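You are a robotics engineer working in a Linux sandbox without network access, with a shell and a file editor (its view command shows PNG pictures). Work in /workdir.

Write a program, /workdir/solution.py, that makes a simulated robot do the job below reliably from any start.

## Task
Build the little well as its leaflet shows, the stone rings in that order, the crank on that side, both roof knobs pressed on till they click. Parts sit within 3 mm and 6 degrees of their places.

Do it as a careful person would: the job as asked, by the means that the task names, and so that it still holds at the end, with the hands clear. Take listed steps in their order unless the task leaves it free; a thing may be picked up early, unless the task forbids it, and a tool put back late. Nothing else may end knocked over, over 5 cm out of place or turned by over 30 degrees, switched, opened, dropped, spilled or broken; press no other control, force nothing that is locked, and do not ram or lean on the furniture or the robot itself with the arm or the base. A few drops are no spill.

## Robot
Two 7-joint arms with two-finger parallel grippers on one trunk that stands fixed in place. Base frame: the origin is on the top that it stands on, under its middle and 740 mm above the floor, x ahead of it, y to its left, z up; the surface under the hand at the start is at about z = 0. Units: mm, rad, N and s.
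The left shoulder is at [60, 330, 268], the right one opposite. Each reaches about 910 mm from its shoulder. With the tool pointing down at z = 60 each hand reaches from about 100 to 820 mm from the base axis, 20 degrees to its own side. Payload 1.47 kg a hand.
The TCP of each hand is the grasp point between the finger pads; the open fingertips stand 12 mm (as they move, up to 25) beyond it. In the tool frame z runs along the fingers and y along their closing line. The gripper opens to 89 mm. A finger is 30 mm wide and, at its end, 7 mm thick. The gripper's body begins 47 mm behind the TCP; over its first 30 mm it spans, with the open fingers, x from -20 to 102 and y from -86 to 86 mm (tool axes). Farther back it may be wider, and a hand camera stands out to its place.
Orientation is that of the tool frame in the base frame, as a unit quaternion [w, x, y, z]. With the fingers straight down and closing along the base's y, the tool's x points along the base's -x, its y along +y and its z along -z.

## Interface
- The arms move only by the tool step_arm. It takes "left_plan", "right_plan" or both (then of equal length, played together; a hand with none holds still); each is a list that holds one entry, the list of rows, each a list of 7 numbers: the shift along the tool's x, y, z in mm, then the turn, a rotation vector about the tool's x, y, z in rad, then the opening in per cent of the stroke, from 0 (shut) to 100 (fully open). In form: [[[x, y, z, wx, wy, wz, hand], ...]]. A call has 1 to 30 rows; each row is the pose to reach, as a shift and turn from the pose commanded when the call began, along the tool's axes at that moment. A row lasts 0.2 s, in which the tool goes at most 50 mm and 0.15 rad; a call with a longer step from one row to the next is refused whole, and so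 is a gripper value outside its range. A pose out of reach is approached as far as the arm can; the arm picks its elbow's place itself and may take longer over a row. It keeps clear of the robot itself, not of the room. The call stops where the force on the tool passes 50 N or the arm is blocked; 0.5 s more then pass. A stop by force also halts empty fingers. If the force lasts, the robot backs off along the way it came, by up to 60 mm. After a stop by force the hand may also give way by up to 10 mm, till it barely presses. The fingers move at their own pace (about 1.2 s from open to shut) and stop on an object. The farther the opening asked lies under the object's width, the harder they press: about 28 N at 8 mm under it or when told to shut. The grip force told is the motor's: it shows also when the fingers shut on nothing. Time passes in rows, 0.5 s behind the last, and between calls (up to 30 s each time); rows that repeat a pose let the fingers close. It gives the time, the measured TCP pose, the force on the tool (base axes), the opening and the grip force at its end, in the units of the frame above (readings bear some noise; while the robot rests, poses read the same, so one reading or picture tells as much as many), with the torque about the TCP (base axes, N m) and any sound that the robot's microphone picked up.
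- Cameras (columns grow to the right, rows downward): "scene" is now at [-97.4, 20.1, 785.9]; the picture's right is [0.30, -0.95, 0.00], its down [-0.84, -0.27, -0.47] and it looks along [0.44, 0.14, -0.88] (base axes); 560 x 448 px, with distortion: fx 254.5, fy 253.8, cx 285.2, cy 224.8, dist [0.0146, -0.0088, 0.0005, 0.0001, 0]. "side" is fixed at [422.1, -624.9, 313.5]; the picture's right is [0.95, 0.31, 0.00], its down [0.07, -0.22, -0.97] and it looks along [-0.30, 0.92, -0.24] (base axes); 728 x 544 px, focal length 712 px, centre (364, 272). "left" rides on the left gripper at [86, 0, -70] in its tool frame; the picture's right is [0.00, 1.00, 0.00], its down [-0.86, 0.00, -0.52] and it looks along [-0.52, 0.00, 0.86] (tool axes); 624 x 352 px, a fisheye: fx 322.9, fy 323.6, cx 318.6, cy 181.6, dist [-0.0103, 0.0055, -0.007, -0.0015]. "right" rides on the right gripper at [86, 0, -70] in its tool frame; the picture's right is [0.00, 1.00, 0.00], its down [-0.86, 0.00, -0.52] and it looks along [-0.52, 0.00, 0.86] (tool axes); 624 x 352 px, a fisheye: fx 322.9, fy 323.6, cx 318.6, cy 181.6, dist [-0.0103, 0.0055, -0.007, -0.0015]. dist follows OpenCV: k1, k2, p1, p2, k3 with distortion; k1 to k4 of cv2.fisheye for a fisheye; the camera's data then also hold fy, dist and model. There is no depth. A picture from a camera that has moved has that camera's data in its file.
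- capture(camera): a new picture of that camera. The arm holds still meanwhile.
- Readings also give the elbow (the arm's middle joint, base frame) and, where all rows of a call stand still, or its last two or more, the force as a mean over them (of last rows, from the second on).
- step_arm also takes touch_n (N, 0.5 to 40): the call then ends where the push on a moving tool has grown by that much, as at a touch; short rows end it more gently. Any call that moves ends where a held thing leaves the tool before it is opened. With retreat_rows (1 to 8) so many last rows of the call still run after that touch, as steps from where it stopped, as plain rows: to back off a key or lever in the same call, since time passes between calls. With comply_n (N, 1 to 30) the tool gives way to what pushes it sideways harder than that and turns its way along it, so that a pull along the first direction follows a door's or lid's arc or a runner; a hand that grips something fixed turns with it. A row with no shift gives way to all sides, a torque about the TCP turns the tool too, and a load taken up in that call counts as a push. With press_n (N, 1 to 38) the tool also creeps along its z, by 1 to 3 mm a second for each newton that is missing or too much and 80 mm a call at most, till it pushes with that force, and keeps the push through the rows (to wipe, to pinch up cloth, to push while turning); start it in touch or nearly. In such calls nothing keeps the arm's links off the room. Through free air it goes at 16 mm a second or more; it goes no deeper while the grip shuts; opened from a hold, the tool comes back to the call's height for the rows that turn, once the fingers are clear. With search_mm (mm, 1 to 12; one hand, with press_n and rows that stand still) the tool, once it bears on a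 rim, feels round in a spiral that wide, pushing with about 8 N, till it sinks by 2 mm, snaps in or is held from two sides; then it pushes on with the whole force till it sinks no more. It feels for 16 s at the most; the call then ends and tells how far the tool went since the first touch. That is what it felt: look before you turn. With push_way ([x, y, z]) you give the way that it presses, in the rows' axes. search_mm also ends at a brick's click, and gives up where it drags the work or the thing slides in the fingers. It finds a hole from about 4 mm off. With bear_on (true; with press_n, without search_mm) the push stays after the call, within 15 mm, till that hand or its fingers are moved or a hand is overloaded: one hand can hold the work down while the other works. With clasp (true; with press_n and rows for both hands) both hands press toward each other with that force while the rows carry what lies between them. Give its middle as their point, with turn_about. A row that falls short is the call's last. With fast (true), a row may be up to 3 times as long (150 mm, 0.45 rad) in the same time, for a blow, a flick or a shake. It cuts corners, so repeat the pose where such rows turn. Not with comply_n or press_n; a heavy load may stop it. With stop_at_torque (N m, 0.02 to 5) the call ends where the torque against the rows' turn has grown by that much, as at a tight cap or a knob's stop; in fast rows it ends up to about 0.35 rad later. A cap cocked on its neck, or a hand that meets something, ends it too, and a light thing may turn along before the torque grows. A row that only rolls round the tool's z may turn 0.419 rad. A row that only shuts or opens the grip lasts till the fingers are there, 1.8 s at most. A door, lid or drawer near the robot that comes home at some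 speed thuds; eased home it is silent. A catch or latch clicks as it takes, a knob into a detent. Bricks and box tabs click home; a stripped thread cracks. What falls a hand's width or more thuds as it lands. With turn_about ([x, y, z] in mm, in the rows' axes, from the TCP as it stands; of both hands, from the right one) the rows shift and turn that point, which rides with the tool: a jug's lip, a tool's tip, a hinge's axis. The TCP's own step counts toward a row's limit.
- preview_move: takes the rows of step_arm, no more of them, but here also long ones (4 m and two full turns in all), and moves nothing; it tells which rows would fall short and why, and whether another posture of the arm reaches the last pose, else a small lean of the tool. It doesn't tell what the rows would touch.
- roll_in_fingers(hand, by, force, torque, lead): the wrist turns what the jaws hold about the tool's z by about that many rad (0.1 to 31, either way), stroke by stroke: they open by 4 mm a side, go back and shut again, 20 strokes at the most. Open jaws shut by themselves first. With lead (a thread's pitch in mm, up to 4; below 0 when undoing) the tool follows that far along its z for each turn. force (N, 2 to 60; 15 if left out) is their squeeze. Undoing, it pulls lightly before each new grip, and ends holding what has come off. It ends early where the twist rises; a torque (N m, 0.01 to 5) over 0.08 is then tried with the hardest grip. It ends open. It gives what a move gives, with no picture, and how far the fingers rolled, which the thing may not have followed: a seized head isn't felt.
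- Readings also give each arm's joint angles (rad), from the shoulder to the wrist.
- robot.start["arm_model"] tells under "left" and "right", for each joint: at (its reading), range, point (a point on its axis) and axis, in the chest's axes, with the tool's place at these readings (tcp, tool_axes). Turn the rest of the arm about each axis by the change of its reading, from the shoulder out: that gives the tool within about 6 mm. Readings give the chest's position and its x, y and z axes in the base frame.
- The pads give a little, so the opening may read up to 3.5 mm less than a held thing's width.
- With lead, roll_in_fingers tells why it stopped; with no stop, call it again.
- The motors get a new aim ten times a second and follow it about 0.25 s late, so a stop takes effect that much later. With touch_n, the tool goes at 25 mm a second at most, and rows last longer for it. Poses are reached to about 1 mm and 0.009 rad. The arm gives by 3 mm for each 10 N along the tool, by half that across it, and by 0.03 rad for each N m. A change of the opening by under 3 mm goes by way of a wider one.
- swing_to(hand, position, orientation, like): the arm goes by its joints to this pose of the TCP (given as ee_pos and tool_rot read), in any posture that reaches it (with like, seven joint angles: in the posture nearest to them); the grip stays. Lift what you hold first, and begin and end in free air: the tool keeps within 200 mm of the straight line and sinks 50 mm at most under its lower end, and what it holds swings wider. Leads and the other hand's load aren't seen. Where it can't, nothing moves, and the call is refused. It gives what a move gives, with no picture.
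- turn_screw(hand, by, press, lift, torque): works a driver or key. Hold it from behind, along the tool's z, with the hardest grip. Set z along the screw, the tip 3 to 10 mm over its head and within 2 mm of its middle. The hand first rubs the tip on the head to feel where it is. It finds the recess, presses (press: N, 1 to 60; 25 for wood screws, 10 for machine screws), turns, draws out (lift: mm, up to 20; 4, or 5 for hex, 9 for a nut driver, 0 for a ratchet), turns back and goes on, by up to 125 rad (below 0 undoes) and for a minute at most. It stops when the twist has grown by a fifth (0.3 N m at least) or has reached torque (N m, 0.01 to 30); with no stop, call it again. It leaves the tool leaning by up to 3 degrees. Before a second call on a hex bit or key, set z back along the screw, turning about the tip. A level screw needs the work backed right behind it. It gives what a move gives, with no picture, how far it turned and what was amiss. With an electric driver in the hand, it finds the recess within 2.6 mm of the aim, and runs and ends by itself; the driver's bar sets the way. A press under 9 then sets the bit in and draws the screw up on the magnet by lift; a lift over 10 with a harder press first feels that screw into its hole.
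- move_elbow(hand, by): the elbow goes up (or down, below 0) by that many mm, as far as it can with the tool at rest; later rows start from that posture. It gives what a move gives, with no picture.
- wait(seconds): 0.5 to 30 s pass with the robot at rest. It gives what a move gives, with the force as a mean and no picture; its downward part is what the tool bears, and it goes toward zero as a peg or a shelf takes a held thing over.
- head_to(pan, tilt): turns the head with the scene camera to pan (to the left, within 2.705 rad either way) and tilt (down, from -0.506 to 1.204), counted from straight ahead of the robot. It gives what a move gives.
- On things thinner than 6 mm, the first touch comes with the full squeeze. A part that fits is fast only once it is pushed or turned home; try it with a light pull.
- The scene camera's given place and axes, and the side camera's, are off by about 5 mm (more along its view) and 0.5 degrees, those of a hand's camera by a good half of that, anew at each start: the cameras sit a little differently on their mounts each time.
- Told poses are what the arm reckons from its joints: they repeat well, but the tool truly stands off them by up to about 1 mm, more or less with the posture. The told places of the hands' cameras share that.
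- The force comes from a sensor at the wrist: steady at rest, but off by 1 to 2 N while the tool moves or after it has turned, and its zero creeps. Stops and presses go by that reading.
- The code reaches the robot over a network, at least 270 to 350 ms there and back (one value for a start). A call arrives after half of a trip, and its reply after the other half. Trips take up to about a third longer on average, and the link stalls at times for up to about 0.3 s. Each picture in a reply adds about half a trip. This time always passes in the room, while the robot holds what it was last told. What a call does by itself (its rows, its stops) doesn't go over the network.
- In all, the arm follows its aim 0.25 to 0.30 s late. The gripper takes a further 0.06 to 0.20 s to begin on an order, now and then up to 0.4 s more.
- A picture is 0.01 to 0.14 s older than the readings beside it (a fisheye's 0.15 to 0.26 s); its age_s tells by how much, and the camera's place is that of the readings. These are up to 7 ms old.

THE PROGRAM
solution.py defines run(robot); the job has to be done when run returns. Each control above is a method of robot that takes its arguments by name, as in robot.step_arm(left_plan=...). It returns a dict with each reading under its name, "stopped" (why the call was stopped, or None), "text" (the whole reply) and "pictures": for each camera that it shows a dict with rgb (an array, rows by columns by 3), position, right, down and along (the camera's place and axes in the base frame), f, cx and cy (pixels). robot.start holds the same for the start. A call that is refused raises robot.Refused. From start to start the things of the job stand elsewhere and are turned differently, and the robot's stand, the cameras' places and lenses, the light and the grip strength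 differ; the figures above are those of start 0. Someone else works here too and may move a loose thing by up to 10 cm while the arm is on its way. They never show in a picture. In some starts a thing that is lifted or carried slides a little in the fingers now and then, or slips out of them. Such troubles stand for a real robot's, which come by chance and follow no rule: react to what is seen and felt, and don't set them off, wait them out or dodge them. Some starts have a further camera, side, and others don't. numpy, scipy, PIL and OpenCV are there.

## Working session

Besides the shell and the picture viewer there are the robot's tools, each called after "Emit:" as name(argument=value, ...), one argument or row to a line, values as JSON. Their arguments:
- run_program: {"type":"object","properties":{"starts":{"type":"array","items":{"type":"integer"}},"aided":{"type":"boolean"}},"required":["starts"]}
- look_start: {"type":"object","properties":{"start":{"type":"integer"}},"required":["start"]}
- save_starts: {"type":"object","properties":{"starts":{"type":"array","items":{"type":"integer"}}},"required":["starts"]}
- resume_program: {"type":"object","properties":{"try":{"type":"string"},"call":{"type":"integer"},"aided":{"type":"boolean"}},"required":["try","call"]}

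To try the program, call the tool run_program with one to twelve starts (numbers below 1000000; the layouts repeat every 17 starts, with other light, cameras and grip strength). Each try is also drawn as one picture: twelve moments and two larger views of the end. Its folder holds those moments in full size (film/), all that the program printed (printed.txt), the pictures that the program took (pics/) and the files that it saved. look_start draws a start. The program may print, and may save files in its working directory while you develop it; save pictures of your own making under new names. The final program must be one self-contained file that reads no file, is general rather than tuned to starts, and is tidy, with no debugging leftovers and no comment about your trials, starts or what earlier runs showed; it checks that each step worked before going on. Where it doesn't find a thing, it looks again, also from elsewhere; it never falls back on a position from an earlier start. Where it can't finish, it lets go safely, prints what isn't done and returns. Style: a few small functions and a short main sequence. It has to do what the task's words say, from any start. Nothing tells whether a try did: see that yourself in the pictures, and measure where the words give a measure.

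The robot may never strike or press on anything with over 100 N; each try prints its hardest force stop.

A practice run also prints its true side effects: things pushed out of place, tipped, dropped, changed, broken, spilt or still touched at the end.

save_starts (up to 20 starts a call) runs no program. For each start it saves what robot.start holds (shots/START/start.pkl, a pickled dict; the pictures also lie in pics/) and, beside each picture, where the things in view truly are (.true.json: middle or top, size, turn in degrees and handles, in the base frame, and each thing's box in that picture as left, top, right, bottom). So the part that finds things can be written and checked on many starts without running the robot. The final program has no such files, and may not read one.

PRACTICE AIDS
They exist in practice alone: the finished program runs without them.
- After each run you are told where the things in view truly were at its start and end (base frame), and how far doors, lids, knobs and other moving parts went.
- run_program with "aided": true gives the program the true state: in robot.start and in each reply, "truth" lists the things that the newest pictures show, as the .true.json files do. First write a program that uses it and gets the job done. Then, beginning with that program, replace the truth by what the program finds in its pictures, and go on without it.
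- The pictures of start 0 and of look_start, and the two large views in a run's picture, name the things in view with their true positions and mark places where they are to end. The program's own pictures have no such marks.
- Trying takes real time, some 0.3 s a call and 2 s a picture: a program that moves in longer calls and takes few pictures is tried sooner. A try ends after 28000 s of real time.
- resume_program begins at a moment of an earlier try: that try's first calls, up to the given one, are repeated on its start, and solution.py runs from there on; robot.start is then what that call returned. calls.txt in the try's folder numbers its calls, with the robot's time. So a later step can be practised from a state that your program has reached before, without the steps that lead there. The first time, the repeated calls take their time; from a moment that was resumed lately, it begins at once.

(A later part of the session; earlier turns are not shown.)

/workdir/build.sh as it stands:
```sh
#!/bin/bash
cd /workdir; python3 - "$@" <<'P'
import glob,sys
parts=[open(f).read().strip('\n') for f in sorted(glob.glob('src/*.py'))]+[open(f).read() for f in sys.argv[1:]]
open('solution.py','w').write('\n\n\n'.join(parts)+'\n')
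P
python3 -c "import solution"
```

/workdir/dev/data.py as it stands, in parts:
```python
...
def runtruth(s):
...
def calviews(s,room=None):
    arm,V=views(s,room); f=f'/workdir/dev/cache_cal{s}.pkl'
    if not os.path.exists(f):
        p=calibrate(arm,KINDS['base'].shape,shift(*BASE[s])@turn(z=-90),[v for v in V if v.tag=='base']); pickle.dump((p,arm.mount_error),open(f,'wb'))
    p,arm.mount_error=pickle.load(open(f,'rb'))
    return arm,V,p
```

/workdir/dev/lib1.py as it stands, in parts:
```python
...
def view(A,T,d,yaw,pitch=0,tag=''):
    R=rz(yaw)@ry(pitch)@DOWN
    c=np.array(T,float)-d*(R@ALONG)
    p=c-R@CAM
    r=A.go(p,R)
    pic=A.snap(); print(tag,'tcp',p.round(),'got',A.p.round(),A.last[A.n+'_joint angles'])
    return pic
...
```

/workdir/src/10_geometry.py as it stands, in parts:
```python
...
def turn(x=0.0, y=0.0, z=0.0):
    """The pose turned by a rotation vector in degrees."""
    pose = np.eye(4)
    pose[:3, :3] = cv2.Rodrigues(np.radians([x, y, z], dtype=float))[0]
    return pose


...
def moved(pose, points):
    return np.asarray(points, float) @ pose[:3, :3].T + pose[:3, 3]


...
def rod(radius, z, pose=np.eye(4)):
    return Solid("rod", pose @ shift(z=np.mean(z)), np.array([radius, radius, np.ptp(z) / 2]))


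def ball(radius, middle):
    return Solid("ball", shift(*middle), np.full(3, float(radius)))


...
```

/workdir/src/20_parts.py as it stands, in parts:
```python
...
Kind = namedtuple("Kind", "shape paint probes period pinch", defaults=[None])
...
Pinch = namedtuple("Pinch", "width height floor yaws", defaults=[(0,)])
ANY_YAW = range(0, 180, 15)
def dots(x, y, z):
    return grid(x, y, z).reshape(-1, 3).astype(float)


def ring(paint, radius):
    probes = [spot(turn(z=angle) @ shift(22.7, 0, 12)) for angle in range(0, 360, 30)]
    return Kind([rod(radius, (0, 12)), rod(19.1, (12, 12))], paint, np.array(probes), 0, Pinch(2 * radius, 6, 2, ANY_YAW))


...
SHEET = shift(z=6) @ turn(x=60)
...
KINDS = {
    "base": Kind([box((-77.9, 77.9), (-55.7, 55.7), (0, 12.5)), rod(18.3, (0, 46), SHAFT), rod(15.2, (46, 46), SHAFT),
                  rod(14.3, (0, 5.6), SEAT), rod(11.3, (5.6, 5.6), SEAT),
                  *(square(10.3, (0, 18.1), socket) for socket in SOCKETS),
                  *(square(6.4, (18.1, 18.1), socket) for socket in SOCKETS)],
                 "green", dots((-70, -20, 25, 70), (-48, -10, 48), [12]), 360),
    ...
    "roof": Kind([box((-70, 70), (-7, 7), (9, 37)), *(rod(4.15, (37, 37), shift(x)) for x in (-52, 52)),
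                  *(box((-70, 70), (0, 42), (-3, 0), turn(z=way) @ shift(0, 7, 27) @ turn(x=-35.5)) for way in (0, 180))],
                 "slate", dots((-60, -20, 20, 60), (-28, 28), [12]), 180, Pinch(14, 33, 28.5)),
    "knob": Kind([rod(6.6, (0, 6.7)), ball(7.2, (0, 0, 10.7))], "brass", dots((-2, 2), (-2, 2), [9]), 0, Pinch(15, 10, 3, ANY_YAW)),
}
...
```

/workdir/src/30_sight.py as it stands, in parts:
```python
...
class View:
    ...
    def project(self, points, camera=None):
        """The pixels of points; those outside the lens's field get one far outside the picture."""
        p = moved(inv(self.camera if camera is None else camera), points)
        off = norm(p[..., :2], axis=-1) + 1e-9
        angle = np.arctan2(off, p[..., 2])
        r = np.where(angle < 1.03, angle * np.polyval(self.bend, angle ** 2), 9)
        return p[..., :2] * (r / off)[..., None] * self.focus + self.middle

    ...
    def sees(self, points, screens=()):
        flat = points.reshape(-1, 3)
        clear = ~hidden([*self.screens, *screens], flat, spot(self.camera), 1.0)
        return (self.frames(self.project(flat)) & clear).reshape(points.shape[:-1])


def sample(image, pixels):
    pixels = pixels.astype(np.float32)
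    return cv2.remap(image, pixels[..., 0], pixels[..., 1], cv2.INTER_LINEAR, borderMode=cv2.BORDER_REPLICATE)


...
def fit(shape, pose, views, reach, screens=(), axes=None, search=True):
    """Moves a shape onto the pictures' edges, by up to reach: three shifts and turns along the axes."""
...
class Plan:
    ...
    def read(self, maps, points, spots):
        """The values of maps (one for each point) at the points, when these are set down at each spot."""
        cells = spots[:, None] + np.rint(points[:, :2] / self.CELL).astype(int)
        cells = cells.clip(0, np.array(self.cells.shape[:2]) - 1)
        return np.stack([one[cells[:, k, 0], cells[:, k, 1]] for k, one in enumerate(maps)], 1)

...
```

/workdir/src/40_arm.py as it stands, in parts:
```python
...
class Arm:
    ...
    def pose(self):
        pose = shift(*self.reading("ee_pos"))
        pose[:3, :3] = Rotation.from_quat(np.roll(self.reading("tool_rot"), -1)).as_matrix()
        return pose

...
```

View /workdir/dev/m.png

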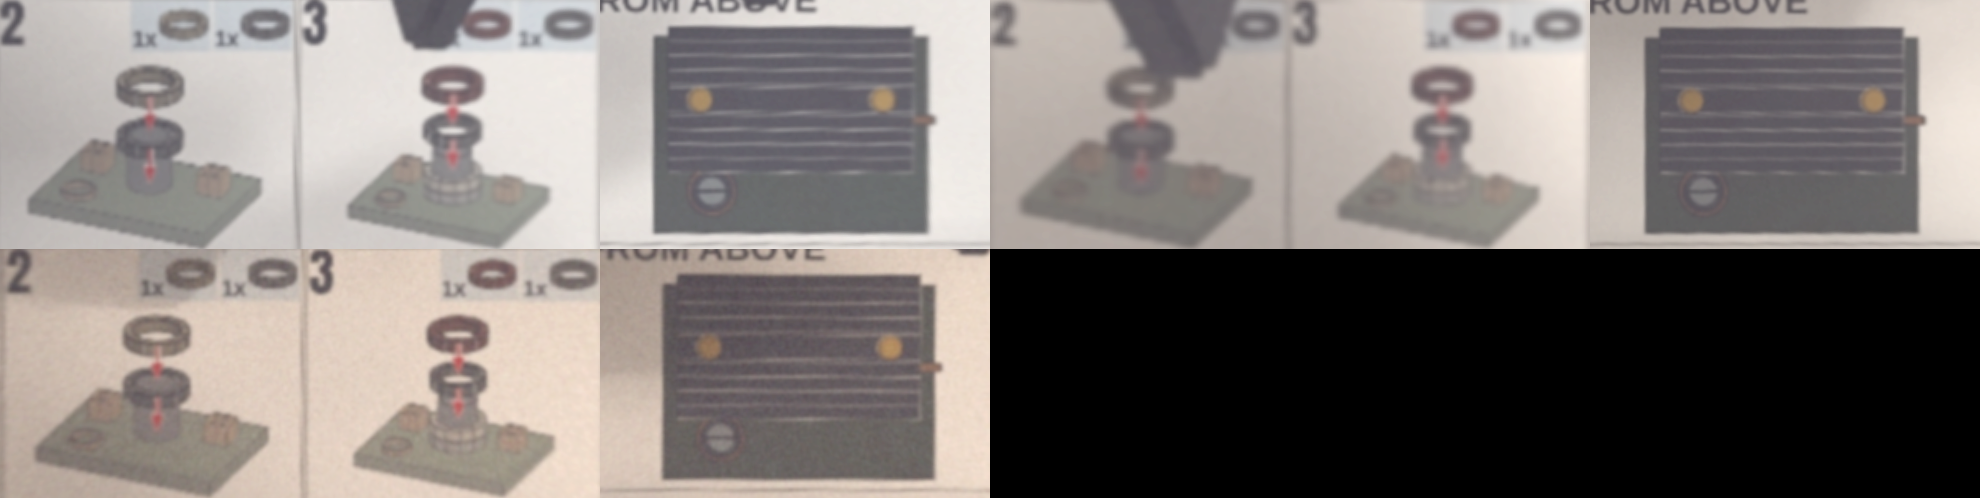

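```bash
cd /workdir && grep -n -A14 "leaflet" dev/t_collect.py | tail -22; python3 - <<'E'
p='src/20_parts.py'; s=open(p).read()
s=s.replace('Kind([rod(radius, (0, 12)), rod(19.1, (12, 12))], paint, np.array(probes), 0, Pinch(2 * radius, 6, 2, ANY_YAW))','Kind([rod(radius, (0.8, 12)), rod(19.3, (12, 12))], paint, np.array(probes), 0, Pinch(2 * radius, 6, 2, ANY_YAW))')
s=s.replace('26.4','26.7').replace('28.4','28.7').replace('(0, 42), (-3, 0), turn(z=way)','(0, 42), (-2, 0), turn(z=way)').replace('rod(6.6, (0, 6.7)), ball(7.2, (0, 0, 10.7))','rod(6.7, (0.5, 6.8)), ball(7.1, (0, 0, 10.8))')
open(p,'w').write(s)
E
./build.sh dev/log.py; cat > dev/u6.py <<'E'
from rec import *
def inks(view, sheet, patches, share):
    out=[]
    for p in patches:
        pts=moved(sheet,p); mid=p.mean(0); around=moved(sheet,dots(mid[0]+np.arange(-24,25,2),mid[1]+np.arange(-6,7,2),[0]))
        if not view.sees(pts).all(): return None
        t,paper=(sample(view.tint,view.project(q)[None])[0] for q in (pts,around))
        paper=np.median(paper[paper[:,0]>np.percentile(paper[:,0],80)],0)
        out.append(t-paper)
    return out
RINGS=[dots(u+np.r_[-10:-4.9:0.5,5:10.1:0.5],v+np.arange(-4,3.1,0.5),[0]) for u,v in ((-50,222.5),(-50,240),(50.5,225),(50.5,241))]
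TIPS=[dots(u+np.arange(-7,7.1,0.5),np.arange(42,54,0.5),[0]) for u in (169,79)]
for s in range(17):
    arm,V,bp=calviews(s); T=runtruth(s); L=[v for v in V if v.tag=='leaflet']
    for v in L:
        P=fit(KINDS['leaflet'].shape,T['leaflet'][0],[v],(8,8,0,0,0,2)).pose@SHEET
        r=inks(v,P,RINGS,0); c=inks(v,P,TIPS,0)
        if r: 
            m=np.array([t[t[:,0]<np.median(t[:,0])].mean(0) for t in r]); print(s,'L',m[:,0],'RG',m[:,1],'RB',m[:,1]+m[:,2],end='')
        if c: print(' crank',np.array([np.percentile(t[:,1],98) for t in c]),end='')
        if r or c: print()
E
cd dev; python3 u6.py
```

```text
33:    ly=T['well leaflet'][0]['centre'][1] if 'well leaflet' in T else by
34-    for tg,d in (([bx+330,by,160],300),([bx+370,ly,225],170),([bx+275,ly-110,50],170)):
35-        ways=[moved(turn(y=a),way) for a in (0,15)]
36-        P=L.view_poses(np.array(tg,float),ways,[d]); cams=P@L.mount
37:        go('leaflet',P,30*abs(cams[:,2,0])+np.repeat([0,5],12))
38-    pickle.dump(out,open('data.pkl','wb'))
39-BASES={(433.0, 152.0): (236, 150), (257.0, 842.0): (286, 600), (451.0, 362.0): (286, 200), (181.0, 399.0): (236, 150), (425.0, 290.0): (286, 200), (380.0, 218.0): (286, 200), (363.0, 171.0): (236, 150), (447.0, 160.0): (236, 150), (392.0, 185.0): (286, 200), (325.0, 239.0): (236, 150), (502.0, 178.0): (286, 200), (436.0, 310.0): (286, 200), (408.0, 319.0): (286, 200), (498.0, 326.0): (286, 200), (480.0, 494.0): (286, 250), (491.0, 205.0): (286, 200), (453.0, 159.0): (236, 150)}
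 crank [0.09 0.02]
0 L [-0.79 -0.77 -0.84 -0.93] RG [0.01 0.03 0.   0.14] RB [-0.07 -0.   -0.06  0.07]
 crank [0.16 0.01]
1 L [-0.86 -0.81 -0.86 -0.97] RG [0.01 0.03 0.   0.15] RB [-0.05  0.04 -0.04  0.1 ] crank [0.09 0.01]
1 L [-0.84 -0.84 -0.83 -0.95] RG [0.01 0.03 0.01 0.16] RB [-0.05  0.02 -0.04  0.1 ]
 crank [0.18 0.01]
2 L [-0.82 -0.77 -0.81 -0.89] RG [0.02 0.05 0.02 0.15] RB [-0.02  0.05 -0.01  0.11] crank [0.09 0.04]
2 L [-0.8  -0.78 -0.81 -0.9 ] RG [0.03 0.05 0.02 0.15] RB [-0.03  0.05 -0.02  0.11]
 crank [0.17 0.14]
3 L [-0.73 -0.68 -0.87 -0.94] RG [0.   0.03 0.01 0.14] RB [-0.09 -0.02 -0.07  0.05] crank [0.09 0.  ]
3 L [-0.73 -0.7  -0.84 -0.93] RG [-0.    0.02  0.    0.13] RB [-0.1  -0.03 -0.08  0.03]
 crank [0.18 0.01]
4 L [-0.82 -0.76 -0.82 -0.89] RG [0.03 0.04 0.02 0.16] RB [-0.03  0.04 -0.02  0.11] crank [0.1  0.03]
4 L [-0.82 -0.79 -0.84 -0.92] RG [0.03 0.05 0.02 0.16] RB [-0.03  0.04 -0.03  0.1 ]
 crank [0.19 0.05]
 crank [0.09 0.01]
 crank [0.18 0.02]
6 L [-0.74 -0.71 -0.76 -0.88] RG [0.01 0.02 0.02 0.12] RB [-0.08 -0.02 -0.02  0.04] crank [0.08 0.01]
6 L [-0.73 -0.72 -0.79 -0.9 ] RG [ 0.01  0.02 -0.    0.12] RB [-0.09 -0.03 -0.07  0.03]
 crank [0.18 0.02]
7 L [-0.79 -0.75 -0.87 -1.  ] RG [0.01 0.04 0.03 0.17] RB [-0.06  0.03 -0.    0.13] crank [0.12 0.01]
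7 L [-0.82 -0.78 -0.91 -1.01] RG [0.01 0.03 0.02 0.18] RB [-0.06  0.01 -0.03  0.13]
 crank [0.2  0.03]
8 L [-0.81 -0.74 -0.82 -0.89] RG [-0.    0.02  0.    0.13] RB [-0.08  0.01 -0.06  0.05] crank [0.08 0.  ]
8 L [-0.83 -0.78 -0.84 -0.92] RG [-0.    0.02  0.    0.13] RB [-0.09 -0.01 -0.08  0.03]
 crank [0.17 0.01]
9 L [-0.81 -0.78 -0.87 -0.98] RG [-0.    0.02  0.01  0.15] RB [-0.1  -0.03 -0.07  0.05] crank [0.11 0.  ]
9 L [-0.81 -0.8  -0.85 -0.99] RG [-0.01  0.02  0.    0.15] RB [-0.12 -0.04 -0.08  0.04]
 crank [0.19 0.  ]
10 L [-0.87 -0.8  -0.82 -0.94] RG [0.02 0.04 0.01 0.16] RB [-0.05  0.04 -0.02  0.11] crank [0.1  0.02]
10 L [-0.88 -0.83 -0.86 -0.99] RG [0.02 0.04 0.02 0.17] RB [-0.05  0.03 -0.03  0.1 ]
 crank [0.12 0.1 ]
11 L [-0.87 -0.79 -0.87 -0.95] RG [0.01 0.03 0.01 0.14] RB [-0.07  0.03 -0.04  0.08] crank [0.1 0. ]
11 L [-0.89 -0.81 -0.88 -0.96] RG [-0.    0.03  0.    0.16] RB [-0.09  0.01 -0.06  0.08]
 crank [0.2  0.01]
12 L [-0.81 -0.74 -0.81 -0.89] RG [0.01 0.03 0.01 0.14] RB [-0.07  0.02 -0.05  0.06] crank [0.09 0.03]
12 L [-0.82 -0.78 -0.81 -0.92] RG [0.01 0.03 0.01 0.14] RB [-0.08 -0.   -0.06  0.05]
 crank [0.18 0.02]
13 L [-0.82 -0.76 -0.82 -0.95] RG [0.01 0.04 0.02 0.15] RB [-0.05  0.02 -0.04  0.07] crank [0.09 0.  ]
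13 L [-0.82 -0.83 -0.81 -0.93] RG [0.01 0.04 0.02 0.15] RB [-0.06  0.01 -0.05  0.06]
 crank [0.18 0.02]
14 L [-0.85 -0.79 -0.83 -0.96] RG [0.02 0.05 0.02 0.15] RB [-0.02  0.06 -0.    0.13] crank [0.09 0.02]
14 L [-0.9  -0.86 -0.89 -1.01] RG [0.03 0.05 0.02 0.19] RB [-0.02  0.06 -0.01  0.15]
 crank [0.2  0.05]
15 L [-0.79 -0.74 -0.77 -0.85] RG [0.02 0.03 0.03 0.12] RB [-0.06  0.01 -0.03  0.04] crank [0.08 0.02]
15 L [-0.79 -0.74 -0.79 -0.89] RG [0.   0.04 0.01 0.13] RB [-0.08  0.   -0.07  0.04]
 crank [0.17 0.03]
16 L [-0.81 -0.81 -0.87 -0.98] RG [-0.    0.02  0.02  0.16] RB [-0.08  0.   -0.02  0.11] crank [0.12 0.02]
 crank [0.2  0.01]
```

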